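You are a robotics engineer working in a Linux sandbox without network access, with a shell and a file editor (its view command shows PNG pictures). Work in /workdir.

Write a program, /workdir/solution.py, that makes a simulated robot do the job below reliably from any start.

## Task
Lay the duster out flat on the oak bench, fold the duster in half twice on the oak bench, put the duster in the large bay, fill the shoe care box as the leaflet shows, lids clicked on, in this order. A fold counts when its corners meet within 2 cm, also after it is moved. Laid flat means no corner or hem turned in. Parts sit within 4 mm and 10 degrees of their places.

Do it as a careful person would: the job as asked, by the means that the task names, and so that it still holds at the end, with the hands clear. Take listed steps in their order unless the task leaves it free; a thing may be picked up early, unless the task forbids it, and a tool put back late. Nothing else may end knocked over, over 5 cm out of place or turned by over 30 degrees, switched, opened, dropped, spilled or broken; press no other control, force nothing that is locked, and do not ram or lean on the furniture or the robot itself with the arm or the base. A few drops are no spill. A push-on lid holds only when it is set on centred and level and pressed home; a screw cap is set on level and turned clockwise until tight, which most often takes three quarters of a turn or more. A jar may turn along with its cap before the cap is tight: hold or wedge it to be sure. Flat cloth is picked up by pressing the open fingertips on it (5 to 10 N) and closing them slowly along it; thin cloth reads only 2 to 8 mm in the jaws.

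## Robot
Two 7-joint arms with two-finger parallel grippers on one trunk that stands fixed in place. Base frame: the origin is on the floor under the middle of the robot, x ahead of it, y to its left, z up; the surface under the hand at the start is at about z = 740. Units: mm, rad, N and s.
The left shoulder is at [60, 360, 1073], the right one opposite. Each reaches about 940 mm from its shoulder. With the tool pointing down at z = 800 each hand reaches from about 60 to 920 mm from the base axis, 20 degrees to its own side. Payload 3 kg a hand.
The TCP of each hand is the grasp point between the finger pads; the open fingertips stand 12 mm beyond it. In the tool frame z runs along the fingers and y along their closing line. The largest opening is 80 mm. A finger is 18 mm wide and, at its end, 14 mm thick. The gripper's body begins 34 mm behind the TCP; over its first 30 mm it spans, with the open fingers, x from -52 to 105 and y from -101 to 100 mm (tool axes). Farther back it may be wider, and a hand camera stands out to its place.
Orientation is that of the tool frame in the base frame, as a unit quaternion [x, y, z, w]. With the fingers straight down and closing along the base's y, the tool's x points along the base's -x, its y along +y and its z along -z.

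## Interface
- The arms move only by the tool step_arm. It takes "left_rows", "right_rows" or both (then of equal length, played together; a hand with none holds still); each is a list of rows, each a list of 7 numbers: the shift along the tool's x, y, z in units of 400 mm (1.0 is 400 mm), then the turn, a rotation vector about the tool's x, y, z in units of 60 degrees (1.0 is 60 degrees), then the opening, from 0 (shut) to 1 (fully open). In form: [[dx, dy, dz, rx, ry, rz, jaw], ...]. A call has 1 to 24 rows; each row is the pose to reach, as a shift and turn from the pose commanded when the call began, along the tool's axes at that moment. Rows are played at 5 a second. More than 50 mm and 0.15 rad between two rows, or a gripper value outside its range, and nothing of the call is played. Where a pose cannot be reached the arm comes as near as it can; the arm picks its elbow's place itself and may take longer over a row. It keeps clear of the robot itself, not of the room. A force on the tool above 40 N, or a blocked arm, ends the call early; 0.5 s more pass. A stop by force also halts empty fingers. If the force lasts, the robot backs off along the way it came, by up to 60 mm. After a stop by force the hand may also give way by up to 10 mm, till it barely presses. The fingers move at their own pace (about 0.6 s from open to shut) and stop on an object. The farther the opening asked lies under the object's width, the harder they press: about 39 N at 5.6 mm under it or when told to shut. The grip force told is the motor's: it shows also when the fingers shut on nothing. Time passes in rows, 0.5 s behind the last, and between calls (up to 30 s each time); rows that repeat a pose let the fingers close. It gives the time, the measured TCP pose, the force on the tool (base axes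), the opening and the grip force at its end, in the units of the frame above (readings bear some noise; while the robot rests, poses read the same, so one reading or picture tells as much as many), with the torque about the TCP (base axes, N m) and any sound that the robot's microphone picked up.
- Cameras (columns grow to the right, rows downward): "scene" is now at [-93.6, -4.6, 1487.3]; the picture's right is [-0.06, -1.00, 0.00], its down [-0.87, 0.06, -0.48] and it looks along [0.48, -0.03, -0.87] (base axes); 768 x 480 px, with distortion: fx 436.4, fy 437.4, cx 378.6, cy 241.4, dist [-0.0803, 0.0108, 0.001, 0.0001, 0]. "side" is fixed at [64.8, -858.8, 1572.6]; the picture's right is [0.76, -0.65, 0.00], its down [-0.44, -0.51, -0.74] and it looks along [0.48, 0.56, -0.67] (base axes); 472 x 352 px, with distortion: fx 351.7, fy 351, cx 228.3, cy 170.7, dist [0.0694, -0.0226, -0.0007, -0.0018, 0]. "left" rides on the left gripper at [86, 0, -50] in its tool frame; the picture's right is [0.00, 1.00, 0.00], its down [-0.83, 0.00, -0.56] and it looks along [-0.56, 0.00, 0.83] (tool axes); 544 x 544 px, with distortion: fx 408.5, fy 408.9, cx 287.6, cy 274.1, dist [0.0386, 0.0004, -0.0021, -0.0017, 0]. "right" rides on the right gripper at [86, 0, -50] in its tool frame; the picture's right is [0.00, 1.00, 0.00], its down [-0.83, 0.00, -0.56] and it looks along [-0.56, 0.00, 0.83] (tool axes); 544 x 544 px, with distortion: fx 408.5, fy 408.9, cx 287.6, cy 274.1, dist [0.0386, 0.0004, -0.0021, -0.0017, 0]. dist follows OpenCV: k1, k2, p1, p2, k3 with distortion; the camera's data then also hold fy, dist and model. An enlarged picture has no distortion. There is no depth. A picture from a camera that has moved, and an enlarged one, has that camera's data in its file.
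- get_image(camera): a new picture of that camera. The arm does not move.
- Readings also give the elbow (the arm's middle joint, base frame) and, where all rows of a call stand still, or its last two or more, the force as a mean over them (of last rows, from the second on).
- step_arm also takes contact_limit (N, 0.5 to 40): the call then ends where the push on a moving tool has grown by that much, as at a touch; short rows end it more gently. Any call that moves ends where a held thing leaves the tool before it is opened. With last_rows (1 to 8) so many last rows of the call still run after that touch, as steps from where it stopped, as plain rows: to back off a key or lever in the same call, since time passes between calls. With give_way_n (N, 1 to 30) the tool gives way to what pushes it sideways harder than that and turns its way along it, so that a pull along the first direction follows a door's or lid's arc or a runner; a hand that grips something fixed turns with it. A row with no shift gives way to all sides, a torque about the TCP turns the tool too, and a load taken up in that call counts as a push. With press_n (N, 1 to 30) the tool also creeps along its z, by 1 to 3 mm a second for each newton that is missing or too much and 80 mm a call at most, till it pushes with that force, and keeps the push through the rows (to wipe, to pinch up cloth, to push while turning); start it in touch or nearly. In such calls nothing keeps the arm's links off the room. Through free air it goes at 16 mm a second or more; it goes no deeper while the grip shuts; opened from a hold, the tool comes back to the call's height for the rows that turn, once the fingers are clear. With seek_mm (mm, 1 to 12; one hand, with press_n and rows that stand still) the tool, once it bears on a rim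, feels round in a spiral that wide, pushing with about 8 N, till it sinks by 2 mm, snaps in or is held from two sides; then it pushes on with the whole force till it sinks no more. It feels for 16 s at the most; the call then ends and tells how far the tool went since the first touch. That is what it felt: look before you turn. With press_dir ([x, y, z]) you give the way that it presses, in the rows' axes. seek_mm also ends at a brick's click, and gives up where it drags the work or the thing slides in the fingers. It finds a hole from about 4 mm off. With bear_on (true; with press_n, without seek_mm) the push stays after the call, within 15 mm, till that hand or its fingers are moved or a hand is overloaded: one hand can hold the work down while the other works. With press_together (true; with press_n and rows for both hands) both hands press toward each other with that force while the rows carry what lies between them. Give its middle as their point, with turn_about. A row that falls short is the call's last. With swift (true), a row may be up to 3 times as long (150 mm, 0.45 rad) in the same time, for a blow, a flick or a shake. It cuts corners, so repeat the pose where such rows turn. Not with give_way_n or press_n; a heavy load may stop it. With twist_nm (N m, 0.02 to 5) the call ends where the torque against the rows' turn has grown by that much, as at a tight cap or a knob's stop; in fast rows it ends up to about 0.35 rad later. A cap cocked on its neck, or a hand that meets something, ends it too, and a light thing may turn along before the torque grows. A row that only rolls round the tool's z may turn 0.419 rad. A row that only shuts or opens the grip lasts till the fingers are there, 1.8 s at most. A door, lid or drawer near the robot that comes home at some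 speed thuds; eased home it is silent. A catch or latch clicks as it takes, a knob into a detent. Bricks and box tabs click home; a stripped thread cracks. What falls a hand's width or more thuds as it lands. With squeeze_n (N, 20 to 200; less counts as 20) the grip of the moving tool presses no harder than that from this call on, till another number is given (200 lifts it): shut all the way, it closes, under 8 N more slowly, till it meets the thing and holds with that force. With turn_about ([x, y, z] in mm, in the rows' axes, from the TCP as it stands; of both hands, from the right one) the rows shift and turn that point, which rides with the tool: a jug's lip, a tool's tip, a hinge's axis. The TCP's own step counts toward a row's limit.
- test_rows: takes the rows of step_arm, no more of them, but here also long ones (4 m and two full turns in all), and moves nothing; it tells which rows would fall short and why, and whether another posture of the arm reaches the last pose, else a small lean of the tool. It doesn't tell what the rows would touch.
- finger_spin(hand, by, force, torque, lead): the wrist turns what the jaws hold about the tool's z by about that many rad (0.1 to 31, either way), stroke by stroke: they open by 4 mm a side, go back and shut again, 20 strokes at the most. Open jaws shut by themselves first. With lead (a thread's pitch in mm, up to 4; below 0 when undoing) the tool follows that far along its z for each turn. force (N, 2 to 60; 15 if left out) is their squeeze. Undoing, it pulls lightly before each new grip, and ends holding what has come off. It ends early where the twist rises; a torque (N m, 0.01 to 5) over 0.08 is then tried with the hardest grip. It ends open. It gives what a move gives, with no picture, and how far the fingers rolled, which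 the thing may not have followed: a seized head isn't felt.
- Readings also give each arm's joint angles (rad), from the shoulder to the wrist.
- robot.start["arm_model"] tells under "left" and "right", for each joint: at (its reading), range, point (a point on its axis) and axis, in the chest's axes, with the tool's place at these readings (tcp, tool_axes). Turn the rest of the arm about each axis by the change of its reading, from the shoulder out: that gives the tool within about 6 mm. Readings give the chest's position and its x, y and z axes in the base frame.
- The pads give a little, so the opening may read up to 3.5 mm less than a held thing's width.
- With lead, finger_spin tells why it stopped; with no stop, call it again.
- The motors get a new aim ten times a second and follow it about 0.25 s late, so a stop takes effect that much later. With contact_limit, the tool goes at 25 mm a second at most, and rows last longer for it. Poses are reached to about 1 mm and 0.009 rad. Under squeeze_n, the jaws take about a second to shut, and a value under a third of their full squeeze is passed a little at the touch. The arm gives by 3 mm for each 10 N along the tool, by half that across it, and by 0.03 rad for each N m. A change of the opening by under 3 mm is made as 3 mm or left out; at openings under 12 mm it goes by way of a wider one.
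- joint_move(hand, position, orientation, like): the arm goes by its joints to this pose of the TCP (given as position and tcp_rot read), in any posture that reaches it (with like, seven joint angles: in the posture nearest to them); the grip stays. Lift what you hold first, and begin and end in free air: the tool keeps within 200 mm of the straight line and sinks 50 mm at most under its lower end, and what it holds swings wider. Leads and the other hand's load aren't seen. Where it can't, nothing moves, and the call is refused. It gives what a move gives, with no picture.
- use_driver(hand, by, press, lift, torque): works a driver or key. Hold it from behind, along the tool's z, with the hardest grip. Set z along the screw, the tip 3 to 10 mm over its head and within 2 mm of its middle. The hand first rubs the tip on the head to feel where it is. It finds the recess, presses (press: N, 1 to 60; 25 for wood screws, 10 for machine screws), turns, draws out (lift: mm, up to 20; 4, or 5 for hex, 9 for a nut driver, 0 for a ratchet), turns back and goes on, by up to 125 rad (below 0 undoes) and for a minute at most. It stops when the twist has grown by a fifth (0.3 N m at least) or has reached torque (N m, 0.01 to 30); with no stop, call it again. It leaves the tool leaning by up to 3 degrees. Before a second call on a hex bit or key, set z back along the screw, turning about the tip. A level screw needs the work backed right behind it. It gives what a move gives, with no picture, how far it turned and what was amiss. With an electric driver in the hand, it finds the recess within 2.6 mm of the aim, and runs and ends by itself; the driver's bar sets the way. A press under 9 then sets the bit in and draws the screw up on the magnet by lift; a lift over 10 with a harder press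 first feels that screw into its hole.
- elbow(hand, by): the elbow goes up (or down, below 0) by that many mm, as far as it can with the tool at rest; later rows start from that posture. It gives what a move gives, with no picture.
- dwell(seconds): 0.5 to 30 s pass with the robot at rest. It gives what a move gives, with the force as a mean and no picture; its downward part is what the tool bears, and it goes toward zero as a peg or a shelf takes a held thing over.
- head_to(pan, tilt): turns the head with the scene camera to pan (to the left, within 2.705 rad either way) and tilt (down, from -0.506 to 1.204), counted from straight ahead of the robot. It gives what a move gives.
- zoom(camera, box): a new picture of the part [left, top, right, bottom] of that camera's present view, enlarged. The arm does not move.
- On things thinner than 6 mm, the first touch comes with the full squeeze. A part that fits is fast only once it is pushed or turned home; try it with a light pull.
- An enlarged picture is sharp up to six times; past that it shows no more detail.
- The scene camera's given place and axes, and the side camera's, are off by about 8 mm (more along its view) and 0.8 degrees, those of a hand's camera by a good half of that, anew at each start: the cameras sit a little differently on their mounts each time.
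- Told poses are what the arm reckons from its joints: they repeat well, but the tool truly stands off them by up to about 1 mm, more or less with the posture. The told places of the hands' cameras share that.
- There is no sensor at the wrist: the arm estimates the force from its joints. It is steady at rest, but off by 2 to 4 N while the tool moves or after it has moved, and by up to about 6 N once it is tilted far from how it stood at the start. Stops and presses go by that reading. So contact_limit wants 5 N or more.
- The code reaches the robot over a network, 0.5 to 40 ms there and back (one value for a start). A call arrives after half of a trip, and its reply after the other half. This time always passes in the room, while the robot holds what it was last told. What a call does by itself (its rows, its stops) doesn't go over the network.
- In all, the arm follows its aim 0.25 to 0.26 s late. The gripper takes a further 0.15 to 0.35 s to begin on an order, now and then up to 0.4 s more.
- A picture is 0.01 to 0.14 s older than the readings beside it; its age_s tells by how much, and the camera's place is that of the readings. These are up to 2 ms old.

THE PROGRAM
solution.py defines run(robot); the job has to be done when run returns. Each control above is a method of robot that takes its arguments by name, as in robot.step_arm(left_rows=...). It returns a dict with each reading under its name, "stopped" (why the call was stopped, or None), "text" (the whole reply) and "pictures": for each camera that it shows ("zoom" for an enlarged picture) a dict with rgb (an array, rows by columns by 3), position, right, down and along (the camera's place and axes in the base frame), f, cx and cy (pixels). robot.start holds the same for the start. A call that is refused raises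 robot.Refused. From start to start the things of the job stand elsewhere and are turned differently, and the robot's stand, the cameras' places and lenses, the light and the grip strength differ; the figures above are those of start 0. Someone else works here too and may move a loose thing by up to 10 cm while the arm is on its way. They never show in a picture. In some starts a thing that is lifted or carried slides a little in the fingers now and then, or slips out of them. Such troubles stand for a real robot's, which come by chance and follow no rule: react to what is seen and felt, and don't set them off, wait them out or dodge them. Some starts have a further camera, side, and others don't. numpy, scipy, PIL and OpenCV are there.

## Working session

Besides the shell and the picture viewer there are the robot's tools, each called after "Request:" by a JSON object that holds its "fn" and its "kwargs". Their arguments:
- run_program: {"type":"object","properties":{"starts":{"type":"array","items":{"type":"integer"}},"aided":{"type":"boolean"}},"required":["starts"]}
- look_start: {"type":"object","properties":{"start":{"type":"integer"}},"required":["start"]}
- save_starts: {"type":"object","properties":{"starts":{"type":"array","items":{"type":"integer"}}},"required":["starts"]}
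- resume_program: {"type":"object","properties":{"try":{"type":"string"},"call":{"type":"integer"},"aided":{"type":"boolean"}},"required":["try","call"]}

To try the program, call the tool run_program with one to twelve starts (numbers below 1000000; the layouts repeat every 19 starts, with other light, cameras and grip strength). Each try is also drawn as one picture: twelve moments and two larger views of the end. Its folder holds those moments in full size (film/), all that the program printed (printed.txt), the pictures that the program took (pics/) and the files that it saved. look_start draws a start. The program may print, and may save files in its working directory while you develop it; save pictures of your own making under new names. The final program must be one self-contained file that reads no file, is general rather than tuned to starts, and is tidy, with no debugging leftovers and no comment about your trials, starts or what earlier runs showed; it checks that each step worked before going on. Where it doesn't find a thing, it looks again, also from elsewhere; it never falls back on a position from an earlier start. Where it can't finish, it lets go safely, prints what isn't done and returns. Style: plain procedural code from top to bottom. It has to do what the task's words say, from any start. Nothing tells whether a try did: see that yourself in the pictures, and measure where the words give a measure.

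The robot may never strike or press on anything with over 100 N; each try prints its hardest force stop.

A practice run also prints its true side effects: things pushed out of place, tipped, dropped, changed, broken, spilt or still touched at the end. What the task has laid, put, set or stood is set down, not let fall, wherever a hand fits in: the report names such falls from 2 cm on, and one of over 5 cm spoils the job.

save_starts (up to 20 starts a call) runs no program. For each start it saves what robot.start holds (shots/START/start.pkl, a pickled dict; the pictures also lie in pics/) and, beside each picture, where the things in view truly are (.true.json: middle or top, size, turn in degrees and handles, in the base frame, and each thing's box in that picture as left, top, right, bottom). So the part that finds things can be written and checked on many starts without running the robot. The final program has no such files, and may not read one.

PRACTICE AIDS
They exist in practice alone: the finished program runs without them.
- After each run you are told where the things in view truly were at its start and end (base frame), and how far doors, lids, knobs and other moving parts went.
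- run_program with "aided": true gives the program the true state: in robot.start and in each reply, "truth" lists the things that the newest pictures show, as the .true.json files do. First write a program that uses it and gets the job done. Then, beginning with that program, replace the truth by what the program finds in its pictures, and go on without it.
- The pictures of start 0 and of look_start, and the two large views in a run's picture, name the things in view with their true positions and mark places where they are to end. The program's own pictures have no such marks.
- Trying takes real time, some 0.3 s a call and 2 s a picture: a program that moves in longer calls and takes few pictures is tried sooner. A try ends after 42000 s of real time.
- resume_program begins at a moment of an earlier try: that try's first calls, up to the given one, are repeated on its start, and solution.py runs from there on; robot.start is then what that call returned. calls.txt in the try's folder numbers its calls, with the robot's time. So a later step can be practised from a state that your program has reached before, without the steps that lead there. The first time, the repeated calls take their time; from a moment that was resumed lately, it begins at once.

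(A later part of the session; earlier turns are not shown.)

```bash
cd /workdir; ls; wc -l src/*.py; cat dev/build.sh; cat dev/y1.py; cat dev/hook.py
```

```text
__pycache__
dev
pics
runs
shots
solution.py
src
start0
tmp
  207 src/a_core.py
  144 src/b_see.py
  386 src/c_find.py
  165 src/d_outline.py
  408 src/d_work.py
  303 src/e_parts.py
   40 src/f_run.py
 1653 total
#!/bin/bash
# usage: dev/build.sh [extra experiment file]
cd /workdir; cat src/[a-z]_*.py dev/hook.py $@ > solution.py; python3 -m py_compile solution.py && echo built
STARTS = [513, 514, 515, 516, 517, 518, 519, 520, 522, 524, 525, 528]
def main(robot):
    try:
        _begin(robot); get_bearings(); stow_duster(fold_twice(spread_duster()))
    except Stuck as e: note('PRINT Stopped', e)


import os, re, sys, time, json, pickle, traceback
_log = open('log.txt', 'w')
_t0 = time.time()
NAME = {'tin': 'polish tin', 'lid': 'polish lid', 'brush': 'shining brush', 'dauber': 'polish dauber', 'fallen dauber': 'polish dauber'}
def _fmt(x):
    if isinstance(x, np.ndarray): x = x.tolist()
    if isinstance(x, (float, np.floating)): return ('%.2f' if abs(x) < 1 else '%.1f') % x
    if isinstance(x, (list, tuple)): return '[' + ','.join(_fmt(v) for v in x) + ']'
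    return str(x)
def note(*a):
    _log.write('%d|%.0f ' % (_dev.calls, _dev.time) + ' '.join(_fmt(x) for x in a) + '\n'); _log.flush()
_dev = SimpleNamespace(calls=0, time=0, truth=[], pics=0)
def startno():
    m = re.search(r'start(\d+)', os.getcwd())
    return int(m.group(1)) if m else int(os.environ.get('MOCK', 0))
def true_things(name): return [x for x in _dev.truth if x['name'] == NAME.get(name, name)]
def truth(kind, near):
    t = true_things(kind)
    if not t: return ''
    t = min(t, key=lambda x: apart(x['centre'], near))
    return 'true-est ' + _fmt([t['centre'][0] - near[0], t['centre'][1] - near[1], t['foot_top_z'][1] - near[2]]) + ' tilt %s' % t['tilt']
def truth_box(pose, found):
    t = true_things('shoe care box')
    if not t: return ''
    p = placed(from_box(pose[:3]), [*t[0]['centre'][:2], BENCH, wrap(t[0]['yaw'] + 90, now.box[3], 180)])[0]
    return 'true-est ' + _fmt((p - found[:3])[:2])
class _Wrap:
    def __init__(s, robot): s._r = robot; s.start = robot.start; s.Refused = robot.Refused
    def __getattr__(s, name):
        def call(**kw):
            r = getattr(s._r, name)(**kw); _dev.calls += 1; _dev.time = r.get('time', _dev.time)
            if r.get('pictures'):
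                _dev.pics += 1
                t = r.get('truth'); _dev.truth = (t['things'] if isinstance(t, dict) else t) or []
            elif name != 'test_rows':
                extra = [l for l in r['text'].split('\n') if l and not l.startswith(('left_', 'right_', 'time', 'chest', 'head', 'left joints', 'right joints', 'stops so far')) and 'as much as was asked' not in l]
                if extra: note('  TEXT', ' / '.join(e[:230] for e in extra))
            return r
        return call
def note_save():
    pickle.dump({k: v for k, v in vars(now).items() if k not in ('robot', 'reading')}, open('state_%03d.pkl' % _dev.calls, 'wb'))
def _load(robot, f):
    vars(now).update(pickle.load(open('/workdir/runs/' + f, 'rb'))); now.robot, now.reading = robot, robot.start
def _begin(robot):
    now.robot, now.reading, now.leaflet, now.stowed, now.sideways = robot, robot.start, None, [], []
    now.turn = {hand: rotation(hand) for hand in HANDS}; now.jaw = {hand: 80 for hand in HANDS}
    now.mount = {camera: np.zeros(6) for camera in ('left', 'right', 'scene')}
def note_keep(name, pic):
    d = {k: v for k, v in pic.items() if isinstance(k, str)}; d['truth'] = _dev.truth
    pickle.dump(d, open('my_%03d%s.pkl' % (_dev.calls, name), 'wb'))
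def note_corner(tag, p):
    d = true_things('duster')
    if not d: return note('corner', tag, p)
    c = np.array(d[0]['own_corners']); near = [i for i in range(4) if apart(c[i], p) < 40]
    note('corner', tag, p, 'true-est', ['c%d' % i + _fmt((c[i] - p).round().astype(int)) for i in near])
def _layers(d):
    c = np.array(d[0]['own_corners'], float)
    return c[[1, 2, 3, 0]]   # top, bottom, second, third
def _cloth():
    d = true_things('duster')
    if not d: return ''
    c = np.array(d[0]['own_corners']); pairs = [(i, j) for i in range(4) for j in range(i)]
    far = max(np.linalg.norm(c[i] - c[j]) for i, j in pairs); flat = max(apart(c[i], c[j]) for i, j in pairs); l = _layers(d)
    m = [1, -_dev.side, 1]
    if far < 80: return 'SPREAD %.0f/%.0f' % (far, flat) + _fmt((placed(l[:3] - l[3], [0, 0, 0, -_dev.yaw]) * m).round().astype(int)) + ' z%d' % l[3][2]
    if d[0]['lies_open'] < 0.6 and apart(c[0], c[1]) < 70: return 'FOLD1 L' + _fmt(placed(c[1] - c[0], [0, 0, 0, -_dev.yaw])[0].round().astype(int)) + ' R' + _fmt(placed(c[2] - c[3], [0, 0, 0, -_dev.yaw])[0].round().astype(int)) + _fmt(c[[0, 3], 2].astype(int))
    return 'OPEN %s ' % d[0]['lies_open'] + _fmt(c.astype(int))
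_dev.yaw = 0; _dev.side = 1
def note_sheet(s):
    if s is not None: _dev.yaw = s.yaw
    note(_cloth(), s and (s.sides.round().astype(int), round(s.stray), round(s.yaw)))
def note_cloth(tag):
    note_keep('d', close_up(now.duster, 240)); note(tag, _cloth())
def note_hand(hand, tag):
    note_keep(hand[0], picture(hand)); d = true_things('duster')
    if d:
        c = np.array(d[0]['own_corners']); p = at(position(hand), BENCH)
        c = _layers(d); note(tag, ['TB23'[i] + _fmt(((c[i] - p) * [-1, 1, 1]).round().astype(int)) for i in (0, 3, 2, 1) if apart(c[i], p) < 185])
def note_spread(hand, tag):
    note_keep(hand[0], picture(hand)); _dev.yaw = 180; note('@' + tag, _cloth())
def note_fold(tag, hand, p):
    note_keep(hand[0], picture(hand)); d = true_things('duster')
    if d:
        c = np.array(d[0]['own_corners']); i, j = (1, 0) if hand == 'left' else (2, 3)
        note('F', tag, hand, 'top', (c[i] - at(p, BENCH)).round().astype(int), 'bottom', (c[j] - at(p, BENCH)).round().astype(int))
def note_drop(hand, name, way):
    if (hand, *name) in _dev.drop:
        _dev.drop.remove((hand, *name)); p = at(position(hand), way[0][0][2]); share = 0.45 + 0.1 * (variant() % 5)
        a, b = p + (way[0][0] - p) * share, p + (way[0][0] - p) * (share + 0.2)
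        go({hand: [(p, None, None), (a, None, None), (b, None, 40)]}, step=25); note('DROP', hand, name); way[:] = [(b, now.turn[hand], None)]
def note_aim(name, offset):
    if not _dev.truth: return
    note_keep('a', picture('right')); t, b = true_things(name[0]), true_things('shoe care box')
    if not t or not b: return
    t = min(t, key=lambda x: np.linalg.norm(np.array(x['centre']) - position('right')))
    g = placed(from_box(home(name)[:3]), [*b[0]['centre'][:2], BENCH, wrap(b[0]['yaw'] + 90, now.box[3], 180)])[0]
    top = position('right') + rotation('right').apply(offset)
    note('AIM', name[0], placed([t['centre'][0] - g[0], t['centre'][1] - g[1], t['foot_top_z'][1] - top[2]], [0, 0, 0, -heading_of('right')])[0], 'tilt', t['tilt'], 'side', np.median(now.sideways or [0]))
_dev.drop = []
def variant(): return STARTS.index(startno()) if startno() in globals().get('STARTS', []) else 0
_run = globals().get('run')
def print(*a): note('PRINT', *a)
def run(robot):
    try: (globals().get('main') or _run)(_Wrap(robot))
    except Exception:
        note(traceback.format_exc())
    note('END real', time.time() - _t0)
```

```bash
cd /workdir; cat src/d_work.py
```

```text
# ---------------------------------------------------------------- handling the duster

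def has_cloth(hand):
    return now.jaw[hand] == 0 and opening(hand) > 0.6


def carry(ways, step=45.0):
    """A move with cloth in the hands."""
    go(ways, step)
    if any(not has_cloth(hand) or np.linalg.norm(position(hand) - way[-1][0]) > 15 for hand, way in ways.items()):
        raise Stuck('the duster slipped or caught')


def rolled(turn, way, degrees):
    """The rotation with the finger on the side of a bearing lowered."""
    return Rot.from_rotvec(np.radians(degrees) * unit(way + 90)) * turn


def drawn_back(p, turn):
    """The rotation, tipped so that the wrist stays clear of the trunk."""
    return Rot.from_rotvec([0, np.arcsin(np.clip((380 - p[0]) / 210, 0, 0.65)), 0]) * turn


def touch_down(grips, jaw, height):
    travel({hand: [(at(p, BENCH + 60), leaned(hand, p, turn), jaw)] for hand, (p, turn) in grips.items()})
    go({hand: [(at(p, BENCH + height), None, None)] for hand, (p, _) in grips.items()}, step=25)
    if any(position(hand)[2] > BENCH + height + 12 for hand in grips):
        raise Stuck('something is in the way of the fingers')


def let_fall(hands, jaw, lift=100):
    """Opens the fingers on the bench and draws back."""
    play({hand: [(position(hand) - lift * t * now.turn[hand].apply(UP), now.turn[hand], jaw) for t in (0, 0, 0.2, 0.6, 1)]
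          for hand in hands})


def leave_cloth():
    """Lowers what the hands still hold of the duster onto the bench and lets go."""
    for hand in filter(has_cloth, HANDS):
        p = position(hand)
        move(hand, [max(p[0], now.edge + 200), p[1], p[2]], now.turn[hand], step=25)
        move(hand, at(position(hand), BENCH + 30), facing(heading_of(hand)), step=25)
    let_fall(HANDS, 40)


def pinched(hands, least=0.6):
    """Whether all these hands have cloth of a thickness; if not, they let go again."""
    if any(now.reading[hand + '_gripper_force'] < 25 for hand in hands):
        stay(hands, 2, 0, squeeze_n=60)
    note('pinched', [(hand, position(hand), opening(hand)) for hand in hands])
    if all(least < opening(hand) < 14 for hand in hands):
        if rise(hands, 4) or all(map(has_cloth, hands)) and rise(hands, 4):
            return True
    let_fall(hands, 40)
    return False


def pinch(grips, jaw=40, height=16, press=7):
    """Presses the open fingertips on the cloth and closes them along it."""
    touch_down(grips, jaw, height)
    play({hand: [(position(hand), now.turn[hand], wide) for wide in [jaw] * (height - 13) + [0]] for hand in grips},
         press_n=press, squeeze_n=60)
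    return pinched(list(grips))


def work_place():
    """The middle of the far hem of a duster that is spread between the box and the tray."""
    right, left = placed(BOX_RIM[:, :3], now.box)[:, 1].max() + 165, now.tray[:, 1].min() - 170
    x = min(now.edge + 305, max(660, now.edge + 285), now.leaflet[0] - 100)
    return np.array([x, min(max(40, right), left), BENCH])


def raised_tip(hand, first, tip):
    """A tip of the outline in a first picture, found again by a hand's camera and placed at its true height."""
    pic = picture(hand)
    note_keep(hand[0], pic)
    rim = outline(pic, tip.at, 110)
    best, least = tip, 12.0
    for other in tips(rim) if rim is not None else []:
        slopes = [(view['at'] - t.at) / (view['at'][2] - t.at[2]) for view, t in ((first, tip), (pic, other))]
        gap, closing = other.at - tip.at, slopes[0] - slopes[1]
        height = np.clip(gap @ closing / (closing @ closing + 0.02), 0, 25)
        miss = np.linalg.norm(gap - height * closing)
        if miss < least and abs(wrap(other.inward - tip.inward)) < 40:
            other.at = other.at + height * slopes[1]
            other.inward += wrap(tip.inward - other.inward) / 2
            best, least = other, miss
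    note_corner('tip %s %s' % (_fmt([least, best.inward, *best.hems]), _fmt([tip.flaw, tip.inward])), best.at)
    return best


def take_corner(hand, way, across):
    """Pinches the corner that sticks out farthest along a bearing: across its first hem, or else by its point."""
    for deeper in (0, 0, 2, 3):
        pic, rim = look_at_duster()
        found = [tip for tip in tips(rim) if tip.flaw < 6] or tips(rim)
        if not found:
            break
        tip = max(found, key=lambda tip: tip.at @ unit(way) - 5 * tip.flaw)
        turn = leaned(hand, tip.at, facing(tip.inward + (-45 if across else 90)))
        travel({hand: [(at(tip.at, BENCH + 160), turn, 40)]})
        travel({hand: [(at(tip.at, BENCH + 105), None, None)]})
        tip = raised_tip(hand, pic, tip)
        if across:
            heading = tip.hems[0] - 8
            if pinch({hand: (tip.at + 14 * unit(heading) + (11 + deeper) * unit(heading + 90), facing(heading))}):
                return
        elif pinch({hand: (tip.at + (11 + deeper) * unit(tip.inward), facing(tip.inward + 90))}):
            return
        park(hand)
    raise Stuck('no corner of the duster could be picked up')


def lay_out(headings):
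    """Hangs the duster from two corners, pulls their hem taut and draws it over the bench's edge onto the bench."""
    far, y, _ = work_place()

    def held_at(x, half, z):
        return {hand: (p, drawn_back(p, facing(headings[hand])), None)
                for hand in HANDS for p in [np.array([x, y + SIDE[hand] * half, BENCH + z])]}

    x = now.edge + 130
    carry(together({hand: (position(hand) + 120 * UP, None, None) for hand in HANDS},
                   held_at(x, 92, 355), held_at(x, 107, 355)), 38)
    go(together(held_at(x, 146, 355)), step=10, contact_limit=7)
    half = apart(position('left'), position('right')) / 2 - 3
    note('span', 2 * half + 6)
    way = [(now.edge - 25, 355), (now.edge - 25, 245), (now.edge + 30, 160), (now.edge + 110, 90), (far - 60, 55), (far, 22)]
    carry(together(*(held_at(x, half, z) for x, z in way)), 32)
    let_fall(HANDS, 36)
    now.duster = np.array([far - 135, y, BENCH])


def smooth_corner(hand, way):
    """Presses down the ridge that a hand has left beneath it in a hem which faces along a bearing."""
    p, out = at(position(hand), BENCH), unit(way)
    go({hand: [(p + 11 * out + z * UP, None, 0) for z in (50, 30)]})
    go({hand: [(p + 5 * out + 24 * UP, None, None), (p + out + 14 * UP, None, None)]}, step=4)
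    stay([hand], 3, press_n=6)
    move(hand, p + 110 * UP, jaw=60)


def spread_duster():
    """Lays the duster out flat and gives its outline."""
    for _ in range(4):
        try:
            take_corner('left', -45, across=False)
            p = position('left')
            carry({'left': [(p + 70 * UP, None, None), (at(p + [30, 155, 0], BENCH + 110), facing(-70), None)]}, 35)
            take_corner('right', -105, across=True)
            lay_out({'left': 68, 'right': 65})
            smooth_corner('right', -25)
        except Stuck as trouble:
            note('trouble', trouble)
            leave_cloth()
        park(*HANDS)
        flat = folded_as(DUSTER, DUSTER, 2)
        if flat is not None:
            return flat
    raise Stuck('the duster does not lie flat')


def stroke_out(hand, other, p, way):
    """Strokes the curl that a grip at p has left in the hem flat toward a bearing, while the other hand pins both layers."""
    ahead, inward = unit(way), way - 90 * SIDE[hand]
    pin = p + 152 * unit(inward) - 55 * ahead
    ways = {other: [(at(position(other), BENCH + 65), None, None), (at(pin, BENCH + 65), facing(inward + 180, 10), 60)]}
    if apart(position(hand), p) > 60:
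        ways[hand] = [(at(position(hand), BENCH + 65), None, None), (at(p - 2 * ahead, BENCH + 65), facing(inward), 36)]
    travel(ways)
    go({one: [(at(way[-1][0], BENCH + 19), None, None)] for one, way in ways.items()}, step=25)
    stay([other], 4, press_n=8, bear_on=True)
    note('pin', other, position(other)[2], force(other)[2])
    move(hand, at(p + 54 * ahead - 3 * unit(inward), BENCH + 18), step=10)
    stay([hand], 4, press_n=7)


def take_near_hem(flat):
    """Pinches the two near corners across their hem; gives the outline as it was and the bearing of the far hem."""
    for deeper in (0, 1, 2):
        near_right, _, _, near_left = flat.corners
        way = bearing(near_left - near_right) - 90
        corners, inward = {'left': near_left, 'right': near_right}, {hand: way - 90 * SIDE[hand] for hand in HANDS}
        turns = {hand: facing(inward[hand], -(10 + 7 * deeper) * (apart(p, SHOULDER[hand]) < 300)) for hand, p in corners.items()}
        try:
            travel({hand: [(at(p + 25 * unit(way), BENCH + 140), turns[hand], 40)] for hand, p in corners.items()})
            corners = {hand: corner_seen(hand, p, (way, inward[hand])) for hand, p in corners.items()}
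            if all(p is not None for p in corners.values()) and pinch(
                    {hand: (p + (12 + deeper) * unit(way) + 15 * unit(inward[hand]), turns[hand]) for hand, p in corners.items()}):
                return flat, way
        except Stuck as trouble:
            note('trouble', trouble)
            rise(HANDS, 60)
        park(*HANDS)
        flat = folded_as(DUSTER, DUSTER, 4) or flat
    raise Stuck("the duster's hem could not be picked up")


def fold_forward(flat):
    """Folds the near half onto the far one and gives the strip's outline."""
    flat, way = take_near_hem(flat)
    start, ahead = {hand: position(hand) for hand in HANDS}, unit(way)

    def arc(corners, shares, half):
        middle, across = (corners['left'] + corners['right']) / 2, unit(bearing(corners['left'] - corners['right']))
        ends = {hand: middle + (SIDE[hand] * half + 0) * across - 26.5 * unit(bearing(across) - 90) for hand in HANDS}
        return {hand: [(at(start[hand] * (1 - t) + end * t, BENCH + 15 + 6 * t + 105 * abs(np.sin(np.pi * t)) ** 0.9),
                        facing(way - 90 * SIDE[hand]) if t > 0.3 else None, None) for t in shares] for hand, end in ends.items()}

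    # The pinch has drawn the whole duster nearer, so its far corners are looked at again on the way.
    half = apart(*start.values()) / 2
    corners = {'left': flat.corners[2] - 17 * ahead, 'right': flat.corners[1] - 17 * ahead}
    carry(arc(corners, np.arange(1, 14) / 16, half + 1.5))
    for hand, p in corners.items():
        seen = corner_seen(hand, p, (way + 180, way - 90 * SIDE[hand]), 3, 35)
        note('guess', hand, None if seen is None else p - seen)
        corners[hand] = p if seen is None or apart(p, seen) > 25 else seen
    carry(arc(corners, np.arange(14, 17) / 16, half - 0.5))

    grips = {hand: position(hand) for hand in HANDS}
    stay(HANDS, 2, 36)
    go({hand: [(grips[hand] + 28 * ahead - UP, None, None)] for hand in HANDS}, step=10)
    note_fold('open', 'left', grips['left']); note_fold('open', 'right', grips['right'])
    stroke_out('left', 'right', grips['left'], way)
    stroke_out('right', 'left', grips['right'], way)
    park(*HANDS)
    now.duster = now.duster + 55 * ahead
    strip = folded_as(DUSTER / 2 - 2, DUSTER, 5)
    if strip is None:
        raise Stuck('the first fold is not even')
    return strip


def slide_duster(shape, goal, heading, turn):
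    """Slides and turns the folded duster on the bench under the right hand's fingertips."""
    travel({'right': [(at(shape.middle, BENCH + 110), facing(heading), 80)]})
    move('right', at(shape.middle, BENCH + 23), step=30)
    stay(['right'], 5, press_n=7)
    note('slide from', position('right')[2], force('right')[2], turn)
    p, rows = position('right'), min(20, int(max(abs(turn) / 6, apart(shape.middle, goal) / 18)) + 2)
    play({'right': [(p + at(goal - shape.middle, 0) * t, facing(heading + turn * min(1, t / 0.85)), 80)
                    for t in np.linspace(0, 1, rows + 1)]}, press_n=7)
    rise(['right'], 70)
    park('right')
    now.duster = goal


def turn_strip(strip):
    """Turns the strip so that it points away from the robot, with its fold on the left, where both hands have room."""
    off, heading, goal = strip.yaw + 90, 175, work_place() - [125, 0, 0]
    for _ in range(4):
        slide_duster(strip, goal, heading, -off)
        strip = folded_as(DUSTER, DUSTER / 2 - 2, 5)
        if strip is None:
            raise Stuck('the first fold has come apart')
        off, heading, goal[1] = strip.yaw, strip.yaw + 90, max(goal[1], -75)
        if abs(off) < 8 and abs(strip.middle[0] - goal[0]) < 40 and abs(strip.middle[1] - goal[1]) < 15 + 25 * (goal[1] > -50):
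            break
    return strip


def fold_middle(strip):
    """Lifts the strip by its middle, so that its halves hang together, and draws them over the bench's edge onto it."""
    note('M', 'true-est', (np.mean(true_things('duster')[0]['own_corners'], 0) - strip.middle)[0])
    way, width, v = strip.yaw, strip.sides[1::2].mean(), variant() % 2
    half, pitch = 52.5, 10
    middle = strip.middle + (width / 2 - 19.5 - half) * unit(way - 90)
    touch_down({hand: (middle + half * unit(way + 90 * SIDE[hand]), facing(way - 90 * SIDE[hand], pitch)) for hand in HANDS}, 80, 19)

    # The fingers raise a tall pleat while they press, and shut on it only when they are off the bench.
    stay(HANDS, 6, press_n=8)
    note('pressing', [(position(hand)[2], force(hand)[2]) for hand in HANDS])
    play({hand: [(position(hand), now.turn[hand], jaw) for jaw in (80, 13)] for hand in HANDS}, press_n=8, squeeze_n=60)
    go({hand: [(at(position(hand), BENCH + 28), None, max(13, opening(hand)))] for hand in HANDS})
    stay(HANDS, 2, 0, squeeze_n=60)
    if not pinched(HANDS):
        raise Stuck("the duster's middle could not be picked up")
    half = apart(position('left'), position('right')) / 2
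    x, y, _ = (position('left') + position('right')) / 2

    def held_at(x, y, z, way=0.0, hands=HANDS):
        return {hand: (p, drawn_back(p, facing(way - 90 * SIDE[hand], pitch)), None)
                for hand in hands for p in [at([x, y, 0] + half * unit(way + 90 * SIDE[hand]), BENCH + z)]}

    lane = max(y, -75)
    carry(together(held_at(x, y, 90, way), held_at(x, y, 175, way), held_at(now.edge - 28, lane, 175)), 25)
    note_hand('right', 'hang'); note([opening(hand) for hand in HANDS])
    way = ((-28, 95), (0, 78), (60, 65), (140, 45), (170, 21))
    carry(together(*(held_at(now.edge + x, lane, z) for x, z in way)), 18)
    note_spread('right', 'landed')
    stay(HANDS, 2, 15)
    go({hand: [(position(hand) + [0, half + 4, 0], None, None)] for hand in HANDS}, step=14)
    stay(['right'], 2, 0, squeeze_n=60)
    note('regrip', opening('right'))
    go({'left': [(position('left') + [0, 60, 80], None, 80)]})
    park('left')
    note_spread('right', 'regripped')
    if has_cloth('right'):
        if v:
            way = ((178, 50), (205, 80), (235, 72), (265, 48), (290, 24))
        else:
            carry(together(*(held_at(now.edge + x, lane + half + 4, z, 0, ['right']) for x, z in ((160, 70), (110, 140), (70, 170), (-28, 170)))), 25)
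            way = ((-28, 95), (0, 75), (40, 55), (100, 50), (185, 42), (220, 24))
        carry(together(*(held_at(now.edge + x, lane + half + 4, z, 0, ['right']) for x, z in way)), 18)
        note_spread('right', 'landed2')
    let_fall(['right'], 30)
    park('right')
    now.duster = np.array([now.edge + way[-1][0] - 50, lane, BENCH])
    return packet_seen(180)


def fold_twice(flat):
    """Folds the flat duster in four and gives its outline; after a mishap it is laid out flat again."""
    for _ in range(0):
        try:
            return fold_middle(turn_strip(fold_forward(flat)))
        except Stuck as trouble:
            note('trouble', trouble)
            leave_cloth()
            park(*HANDS)
            flat = spread_duster()
    return fold_middle(turn_strip(fold_forward(flat)))


def packet_seen(yaw):
    packet = folded_as(DUSTER / 2, DUSTER / 2 + 2, 8, yaw)
    if packet is None:
        raise Stuck('the duster does not lie folded in four')
    return packet


def beside_bay(packet, distance):
    """Slides the folded duster to a distance from the bay's middle, its fold toward it; gives its outline there."""
    for _ in range(4):
        bay, yaw = placed(BAY, now.box)[0], now.box[3] + 90
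        way = next((way for way in yaw + np.arange(20) if (bay + distance * unit(way))[0] + 76 * np.abs(unit(way)).sum()
                    < now.leaflet[0] - 12), yaw + 20)
        if apart(packet.middle, bay + distance * unit(way)) < 14 and abs(way - packet.yaw) < 7:
            break
        slide_duster(packet, bay + distance * unit(way), 25 - (way - packet.yaw) / 2, way - packet.yaw)
        packet = packet_seen(way)
    return packet


def take_by_fold(packet):
    """Pinches the crest of the second fold: the inner finger stays on the cloth while the outer one comes to it."""
    crest, way = (packet.corners[0] + packet.corners[3]) / 2, packet.yaw
    for inner, deeper in ((20, None), (None, 0), (None, 3), (None, 6)):
        travel({'right': [(at(crest, BENCH + 120), facing(way - 90), 30)]})
        pic = picture('right')
        note_keep('r', pic)
        rim = outline(pic, crest, 110, 8, strict=True)
        line = None if rim is None else hem(rim, crest, way + 90, -45, 45, 30)
        if line is None:
            break
        note('spine', crossing(line, (crest, unit(way))) - crest, bearing(line[1]) - way - 90)
        crest = crossing(line, (crest, unit(way)))
        turn = rolled(facing(way - 90), way + 180, 3.5)
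        if inner:
            steps = np.linspace(inner + 8, 13, 4)
            touch_down({'right': (crest + (inner - steps[0] / 2) * unit(way), turn)}, steps[0], 18.5)
            p = position('right')
            note('on crest', p[2], force('right')[2])
            rows = [(p + (steps[0] - shift) / 2 * unit(way), now.turn['right'], jaw)
                    for shift, jaw in zip(np.repeat(steps, 2)[1:], np.repeat(steps, 2)[2:])]
            play({'right': rows + [(p + (steps[0] - 6) / 2 * unit(way), now.turn['right'], 13)]}, squeeze_n=60)
        else:
            touch_down({'right': (crest + (8 + deeper) * unit(way), turn)}, 30 + 2 * deeper, 20 - deeper * 0.7)
        stay(['right'], 2, 0, squeeze_n=60)
        if pinched(['right'], 0.6):
            note_hand('right', 'crest')
            return True
    park('right')
    return False


def draw_into_bay(packet):
    """Draws the folded duster, held by its fold, over the wall of the large bay and lays it inside."""
    def over_bay(y, z, share):
        way = now.box[3] + 90 + share * (packet.yaw - now.box[3] - 90)
        return at(placed(BAY, now.box)[0] + y * unit(way), BENCH + z), facing(way - 90), None

    go({'right': [(at(position('right') - 10 * unit(packet.yaw), BENCH + 50), facing(packet.yaw - 90), None),
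                  over_bay(105, 75, 1)]}, 22)
    if has_cloth('right') and place_seen(picture('right'), now.box) is None:
        now.box = max((now.box, 0.3), spot_box(close_up(now.box, 260), now.box, 220), key=lambda found: found[1])[0]
        note('box moved', now.box)
    if has_cloth('right'):
        go({'right': [over_bay(*point) for point in ((50, 75, 1), (5, 57, 0.7), (-46, 41, 0.3), (-66, 29, 0))]}, 22)
    note('drawn', opening('right'), from_box(position('right')) - BAY)
    let_fall(['right'], 30)
    park('right')


def stow_duster(packet):
    """Puts the folded duster in the large bay."""
    for _ in range(4):
        packet = beside_bay(packet, 222)
        if take_by_fold(packet):
            draw_into_bay(packet)
            _dev.yaw = now.box[3] + 90
            find_box()
            if duster_in_bay():
                return
        packet = packet_seen(packet.yaw)
    raise Stuck('the duster does not go into the bay')
```

```bash
cd /workdir; cat src/a_core.py src/b_see.py
```

```text
"""Folds the duster, lays it in the shoe care box and fills the box as its leaflet shows.

Lengths are in mm in the robot's base frame, angles in degrees. A thing's pose is (x, y, z, yaw).
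A hand's heading is the way it faces: its camera is behind, and its fingers close across that way.
"""
from types import SimpleNamespace

import cv2
import numpy as np
from scipy import ndimage
from scipy.optimize import least_squares
from scipy.spatial.transform import Rotation as Rot

BENCH = 740.0
HANDS = ('left', 'right')
SIDE = {'left': 1, 'right': -1}
SHOULDER = {'left': np.array([60.0, 360.0, 1073.0]), 'right': np.array([60.0, -360.0, 1073.0])}
DOWN = Rot.from_quat([0, 1, 0, 0])
UP = np.array([0.0, 0.0, 1.0])
COLOURS = ('black', 'brown', 'cream')

now = SimpleNamespace()  # the robot, its last readings and what has been found so far


class Stuck(Exception):
    """A step that could not be done."""


# ---------------------------------------------------------------- geometry

def unit(degrees):
    return np.array([np.cos(np.radians(degrees)), np.sin(np.radians(degrees)), 0.0])


def bearing(v):
    return float(np.degrees(np.arctan2(v[1], v[0])))


def wrap(degrees, centre=0.0, span=360.0):
    return (degrees - centre + span / 2) % span - span / 2 + centre


def at(p, z):
    return np.array([p[0], p[1], z], float)


def apart(p, q):
    """Distance as seen from above."""
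    return float(np.hypot(p[0] - q[0], p[1] - q[1]))


def facing(heading, pitch=0.0):
    """Tool pointing down; a positive pitch swings the fingers forward."""
    return Rot.from_euler('ZY', [heading, -pitch], degrees=True) * DOWN


def placed(points, poses, shift=1):
    """Points of a thing's own frame in the base frame, for one pose or many."""
    poses = np.asarray(poses, float)[..., None, :]
    c, s = np.cos(np.radians(poses[..., 3])), np.sin(np.radians(poses[..., 3]))
    x, y, z = np.atleast_2d(np.asarray(points, float)).T
    return np.stack([c * x - s * y, s * x + c * y, z + 0 * c], -1) + shift * poses[..., :3]


def grid(pose, reach, steps):
    axes = [c + np.arange(-round(r / s), round(r / s) + 1) * s for c, r, s in zip(pose, reach, steps)]
    return np.stack(np.meshgrid(*axes, indexing='ij'), -1)


# ---------------------------------------------------------------- moving

def position(hand):
    return np.array(now.reading[hand + '_position'], float)


def rotation(hand):
    return Rot.from_quat(now.reading[hand + '_tcp_rot'])


def opening(hand):
    return now.reading[hand + '_opening']


def force(hand):
    return np.array(now.reading[hand + '_contact_force'], float)


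def split(hand, turn):
    """A tool's rotation as its lean and its heading, the heading counted within the wrist's range."""
    turn = turn * DOWN.inv()
    x, y, z, w = turn.as_quat()
    heading = np.radians(wrap(np.degrees(2 * np.arctan2(z, w)), -50 * SIDE[hand]))
    return np.r_[(turn * Rot.from_rotvec(-heading * UP)).as_rotvec()[:2], heading]


def heading_of(hand):
    return float(np.degrees(split(hand, now.turn[hand])[2]))


def joined(v):
    return Rot.from_rotvec([v[0], v[1], 0]) * Rot.from_rotvec(v[2] * UP) * DOWN


def play(paths, **options):
    """Plays each hand's list of (position, rotation, opening); tells whether all of it was played."""
    for i in range(0, len(next(iter(paths.values()))), 24):
        rows = {}
        for hand, path in paths.items():
            back = now.turn[hand].inv()
            rows[hand + '_rows'] = [
                [*(back.apply(p - position(hand)) / 400).tolist(),
                 *((back * turn).as_rotvec() / np.radians(60)).tolist(), float(np.clip(jaw / 80, 0, 1))]
                for p, turn, jaw in path[i:i + 24]]
        now.reading = now.robot.step_arm(**rows, **options)
        whole = not now.reading['stopped'] and 'out of reach' not in now.reading['text']
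        for hand, path in paths.items():
            p, turn, now.jaw[hand] = path[i:i + 24][-1]
            astray = (rotation(hand).inv() * turn).magnitude() > (0.06 if 'press_n' in options else 0.02)
            now.turn[hand] = turn if whole and not astray else rotation(hand)
            if (astray or np.linalg.norm(position(hand) - p) > 6) and not options: note('  miss', hand, position(hand) - p, (rotation(hand).inv() * turn).magnitude())
        if not whole:
            return False
    return True


def go(ways, step=45.0, **options):
    """Takes hands together through waypoints (position, rotation, opening); None keeps what was before."""
    paths = {hand: [] for hand in ways}
    last = {hand: (position(hand), now.turn[hand], now.jaw[hand]) for hand in ways}
    for stage in zip(*ways.values()):
        goal = {hand: tuple(old if new is None else new for old, new in zip(last[hand], point))
                for hand, point in zip(ways, stage)}
        begin, end = ({hand: np.r_[pose[hand][0], split(hand, pose[hand][1])] for hand in ways} for pose in (last, goal))
        rows = 1 + int(max(max(np.linalg.norm(d[:3]) / step, np.linalg.norm(d[3:]) / 0.14)
                           for d in (end[hand] - begin[hand] for hand in ways)))
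        for hand in ways:
            paths[hand] += [(v[:3], joined(v[3:]), goal[hand][2]) for v in np.linspace(begin[hand], end[hand], rows + 1)[1:]]
        last = goal
    return play(paths, **options)


def together(*stages):
    """Stages, each with a waypoint for every hand, as the hands' ways."""
    return {hand: [stage[hand] for stage in stages] for hand in stages[0]}


def move(hand, p=None, turn=None, jaw=None, **options):
    return go({hand: [(p, turn, jaw)]}, **options)


def stay(hands, rows, jaw=None, **options):
    """Keeps hands where they are for some rows."""
    return play({hand: [(position(hand), now.turn[hand], now.jaw[hand] if jaw is None else jaw)] * rows
                 for hand in hands}, **options)


def rise(hands, by, jaw=None):
    return go({hand: [(position(hand) + by * UP, None, jaw)] for hand in hands})


def untwist(hand, p=None, turn=None):
    """Takes an arm to a pose, or leaves its hand where it is, in the posture with the elbow on top."""
    p, turn = position(hand) if p is None else p, now.turn[hand] if turn is None else turn
    like = [0, 0, 0, 2.2, 0, 1, float(split(hand, turn)[2])]
    try:
        now.reading = now.robot.joint_move(hand=hand, position=np.asarray(p, float).tolist(),
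                                           orientation=turn.as_quat().tolist(), like=like)
    except now.robot.Refused as refusal:
        note('refused', refusal)
        return False
    now.turn[hand] = turn if (rotation(hand).inv() * turn).magnitude() < 0.02 else rotation(hand)
    note('untwisted', hand, now.reading[hand + '_joint angles'])
    return True


def arrives(hand, p, turn, jaw):
    """Moves a hand and tells whether it has got to the pose, or nearly."""
    return move(hand, p, turn, jaw) or np.linalg.norm(position(hand) - p) < 15 and (rotation(hand).inv() * turn).magnitude() < 0.05


def travel(ways, step=45.0):
    """A move through free air that has to arrive; an arm that falls short goes on alone."""
    if go(ways, step):
        return
    if now.reading['stopped'] and 'left the tool' not in now.reading['text']:
        raise Stuck('a hand ran into something')
    for hand, way in ways.items():
        p, turn, jaw = (next((point[i] for point in way[::-1] if point[i] is not None), None) for i in range(3))
        p, turn = position(hand) if p is None else p, now.turn[hand] if turn is None else turn
        if not arrives(hand, p, turn, jaw) and not (untwist(hand) and arrives(hand, p, turn, jaw)):
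            raise Stuck('the %s hand does not get where it should' % hand)


def leaned(hand, p, turn):
    """The rotation, tipped as far as the arm needs it to reach a place far from its shoulder."""
    way = at(np.subtract(p, SHOULDER[hand]), 0)
    out = np.arcsin(np.clip((np.linalg.norm(way) - 784) / 200, 0, 0.5))
    return Rot.from_rotvec(np.cross(way, UP) / np.linalg.norm(way) * out) * turn


def park(*hands):
    """Lifts hands and draws them aside, out of the head camera's view of the bench."""
    travel({hand: [(at(position(hand), max(position(hand)[2], BENCH + 150)), None, None),
                   ([520, 380 * SIDE[hand], BENCH + 340], facing(0), None)] for hand in hands})
    for hand in hands:
        if abs(now.reading[hand + '_joint angles'][2]) > 0.3:
            untwist(hand)


# ---------------------------------------------------------------- pictures and edge models

def aligned(pic, mount):
    """A picture with its camera's place corrected by a shift and a turn along the camera's own axes."""
    axes = np.array([pic['right'], pic['down'], pic['along']], float).T
    return dict(pic, at=pic['position'] + axes @ mount[:3], axes=axes @ Rot.from_rotvec(mount[3:]).as_matrix())


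def picture(camera):
    return aligned(now.robot.get_image(camera=camera)['pictures'][camera], now.mount[camera])


def close_up(centre, radius):
    """The head camera's enlarged view of a round patch of the bench."""
    height, width = now.view['rgb'].shape[:2]
    uv = project(now.view, np.vstack([ring(radius, BENCH + z, *centre[:2])[:, :3] for z in (0, 60)]))
    size = np.array([width, height])
    half = size * min(0.5, (np.ptp(uv, axis=0) / size).max() / 2)
    middle = np.clip((uv.min(0) + uv.max(0)) / 2, half, size - half)
    reply = now.robot.zoom(camera='scene', box=np.r_[middle - half, middle + half].tolist())
    return aligned(reply['pictures']['zoom'], now.mount['scene'])


def views(centre, radius):
    """Pictures of a patch of the bench: from the head, again with the free hands aside, then from one of them."""
    yield close_up(centre, radius)
    free = [hand for hand in HANDS if now.jaw[hand] > 0]
    park(*free)
    yield close_up(centre, 1.4 * radius)
    hand = min(free, key=lambda hand: apart(SHOULDER[hand], centre))
    way, back = bearing(centre[:3] - SHOULDER[hand]), np.clip(apart(centre, SHOULDER[hand]) - 620, 0, 210)
    travel({hand: [(at(centre[:3] - back * unit(way), BENCH + 330), facing(way, back / 7 - 25), None)]})
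    yield picture(hand)


def project(pic, points):
    c = (np.asarray(points) - pic['at']) @ pic['axes']
    depth = np.maximum(c[..., 2], 1.0)
    x, y = np.clip(c[..., 0] / depth, -1.5, 1.5), np.clip(c[..., 1] / depth, -1.5, 1.5)
    if 'dist' in pic:
        k1, k2, p1, p2, k3 = pic['dist']
        r2 = x * x + y * y
        k = 1 + r2 * (k1 + r2 * (k2 + r2 * k3))
        x, y = x * k + 2 * p1 * x * y + p2 * (r2 + 2 * x * x), y * k + p1 * (r2 + 2 * y * y) + 2 * p2 * x * y
    return np.stack([pic['f'] * x + pic['cx'], pic.get('fy', pic['f']) * y + pic['cy']], -1)


def sample(image, uv):
    uv = np.asarray(uv, np.float32)
    flat = uv.reshape(-1, 2)
    values = cv2.remap(image, np.pad(flat, ((0, -len(flat) % 1024), (0, 0))).reshape(-1, 1024, 2), None,
                       cv2.INTER_LINEAR)
    return values.reshape(-1, *image.shape[2:])[:len(flat)].reshape(uv.shape[:-1] + image.shape[2:])


def tones(rgb):
    """Brightness, redness and yellowness on a log scale."""
    red, green, blue = np.moveaxis(np.log(rgb.astype(np.float32) + 8), -1, 0)
    return np.stack([green, red - green, green - blue], -1)


def tones_at(pic, points):
    """The tones at points in the room, counted from those of the oak in the same picture."""
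    if 'oak' not in pic:
        t = tones(pic['rgb'][::3, ::3]).reshape(-1, 3)
        oak = ((t > [4.2, 0.02, 0.08]) & (t < [5.5, 0.36, 0.42])).all(1)
        pic['oak'] = np.median(t[oak] if oak.any() else t, axis=0)
    return tones(sample(pic['rgb'], project(pic, points))) - pic['oak']


def plane(x0, x1, y0, y1, z, step):
    """Points of a level plane, in rows of equal x."""
    return np.stack(np.meshgrid(np.arange(x0, x1, step), np.arange(y0, y1, step), [z], indexing='ij'), -1)[:, :, 0]


def in_view(pic, points, margin=0):
    uv = project(pic, points)
    return ((uv >= margin) & (uv < np.array(pic['rgb'].shape[1::-1]) - 1 - margin)).all(-1)


def pixels_per_mm(pic, p):
    return pic['f'] / np.linalg.norm(np.asarray(p)[:3] - pic['at'])


def edge_field(pic, blur):
    """Squared colour gradients of a picture: their mean over all directions, and how they vary with it."""
    blur = round(blur, 1)
    if blur not in pic:
        image = cv2.GaussianBlur(np.log(pic['rgb'].astype(np.float32) + 25), (0, 0), blur)
        gx, gy = (cv2.Sobel(image, -1, i, 1 - i, ksize=1) * blur for i in (1, 0))
        pic[blur] = np.dstack([v.mean(2) / 2 for v in (gx * gx + gy * gy, gx * gx - gy * gy, 2 * gx * gy)])
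    return pic[blur]


def ring(radius, z, x=0.0, y=0.0, n=32):
    """A model's round edge: rows of a point and the edge's direction there."""
    a = np.arange(n) * 2 * np.pi / n
    return np.stack([x + radius * np.cos(a), y + radius * np.sin(a), z + 0 * a, -np.sin(a), np.cos(a), 0 * a], 1)


def stroke(p, q, n):
    """A model's straight edge."""
    p, way = np.array(p, float), np.subtract(q, p)
    return np.array([[*(p + way * (i + 0.5) / n), *(way / np.linalg.norm(way))] for i in range(n)])


def frame(x0, x1, y0, y1, z, n):
    corners = [(x0, y0, z), (x1, y0, z), (x1, y1, z), (x0, y1, z)]
    return np.vstack([stroke(corners[i - 1], corners[i], n) for i in range(4)])


def edge_strength(pic, model, poses, blur):
    """The picture's gradient across and along the model's edges, at each point and for each pose."""
    points = placed(model[:, :3], poses)
    uv = project(pic, points)
    tu, tv = np.moveaxis(project(pic, points + placed(model[:, 3:], poses, 0)) - uv, -1, 0)
    mean, straight, slanted = np.moveaxis(sample(edge_field(pic, blur), uv), -1, 0)
    along = (straight * (tu * tu - tv * tv) + 2 * slanted * tu * tv) / (tu * tu + tv * tv + 1e-9)
    return np.sqrt(np.maximum(mean - along, 0)), np.sqrt(np.maximum(mean + along, 0))


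def agreement(pic, model, poses, blur):
    """For each pose, about the share of the model's edges that the picture shows."""
    flat = np.reshape(poses, (-1, 4))
    scores = []
    for some in np.array_split(flat, len(flat) * len(model) // 100000 + 1):
        across, along = edge_strength(pic, model, some, blur)
        scores.append(((across - along) / (across + along + 0.03)).mean(-1))
    return np.concatenate(scores).reshape(np.shape(poses)[:-1])


def fit(pic, model, pose, reach):
    """The model's best pose within reach of a guess, and its agreement."""
    k = pixels_per_mm(pic, pose)
    steps = np.array([1, 1, 1.5, 57 / np.hypot(model[:, 0], model[:, 1]).max()]) * max(1.0, 1 / k)
    poses = grid(pose, reach, steps).reshape(-1, 4)
    pose = poses[agreement(pic, model, poses, max(1.0, 0.6 * k)).argmax()]
    for _ in range(4):
        poses = grid(pose, steps * np.sign(reach), steps / 2).reshape(-1, 4)
        pose = poses[np.sqrt(edge_strength(pic, model, poses, max(1.0, 0.3 * k))[0]).mean(-1).argmax()]
        steps = steps / 2
    return pose, float(agreement(pic, model, pose, max(1.0, 0.4 * k)))
```

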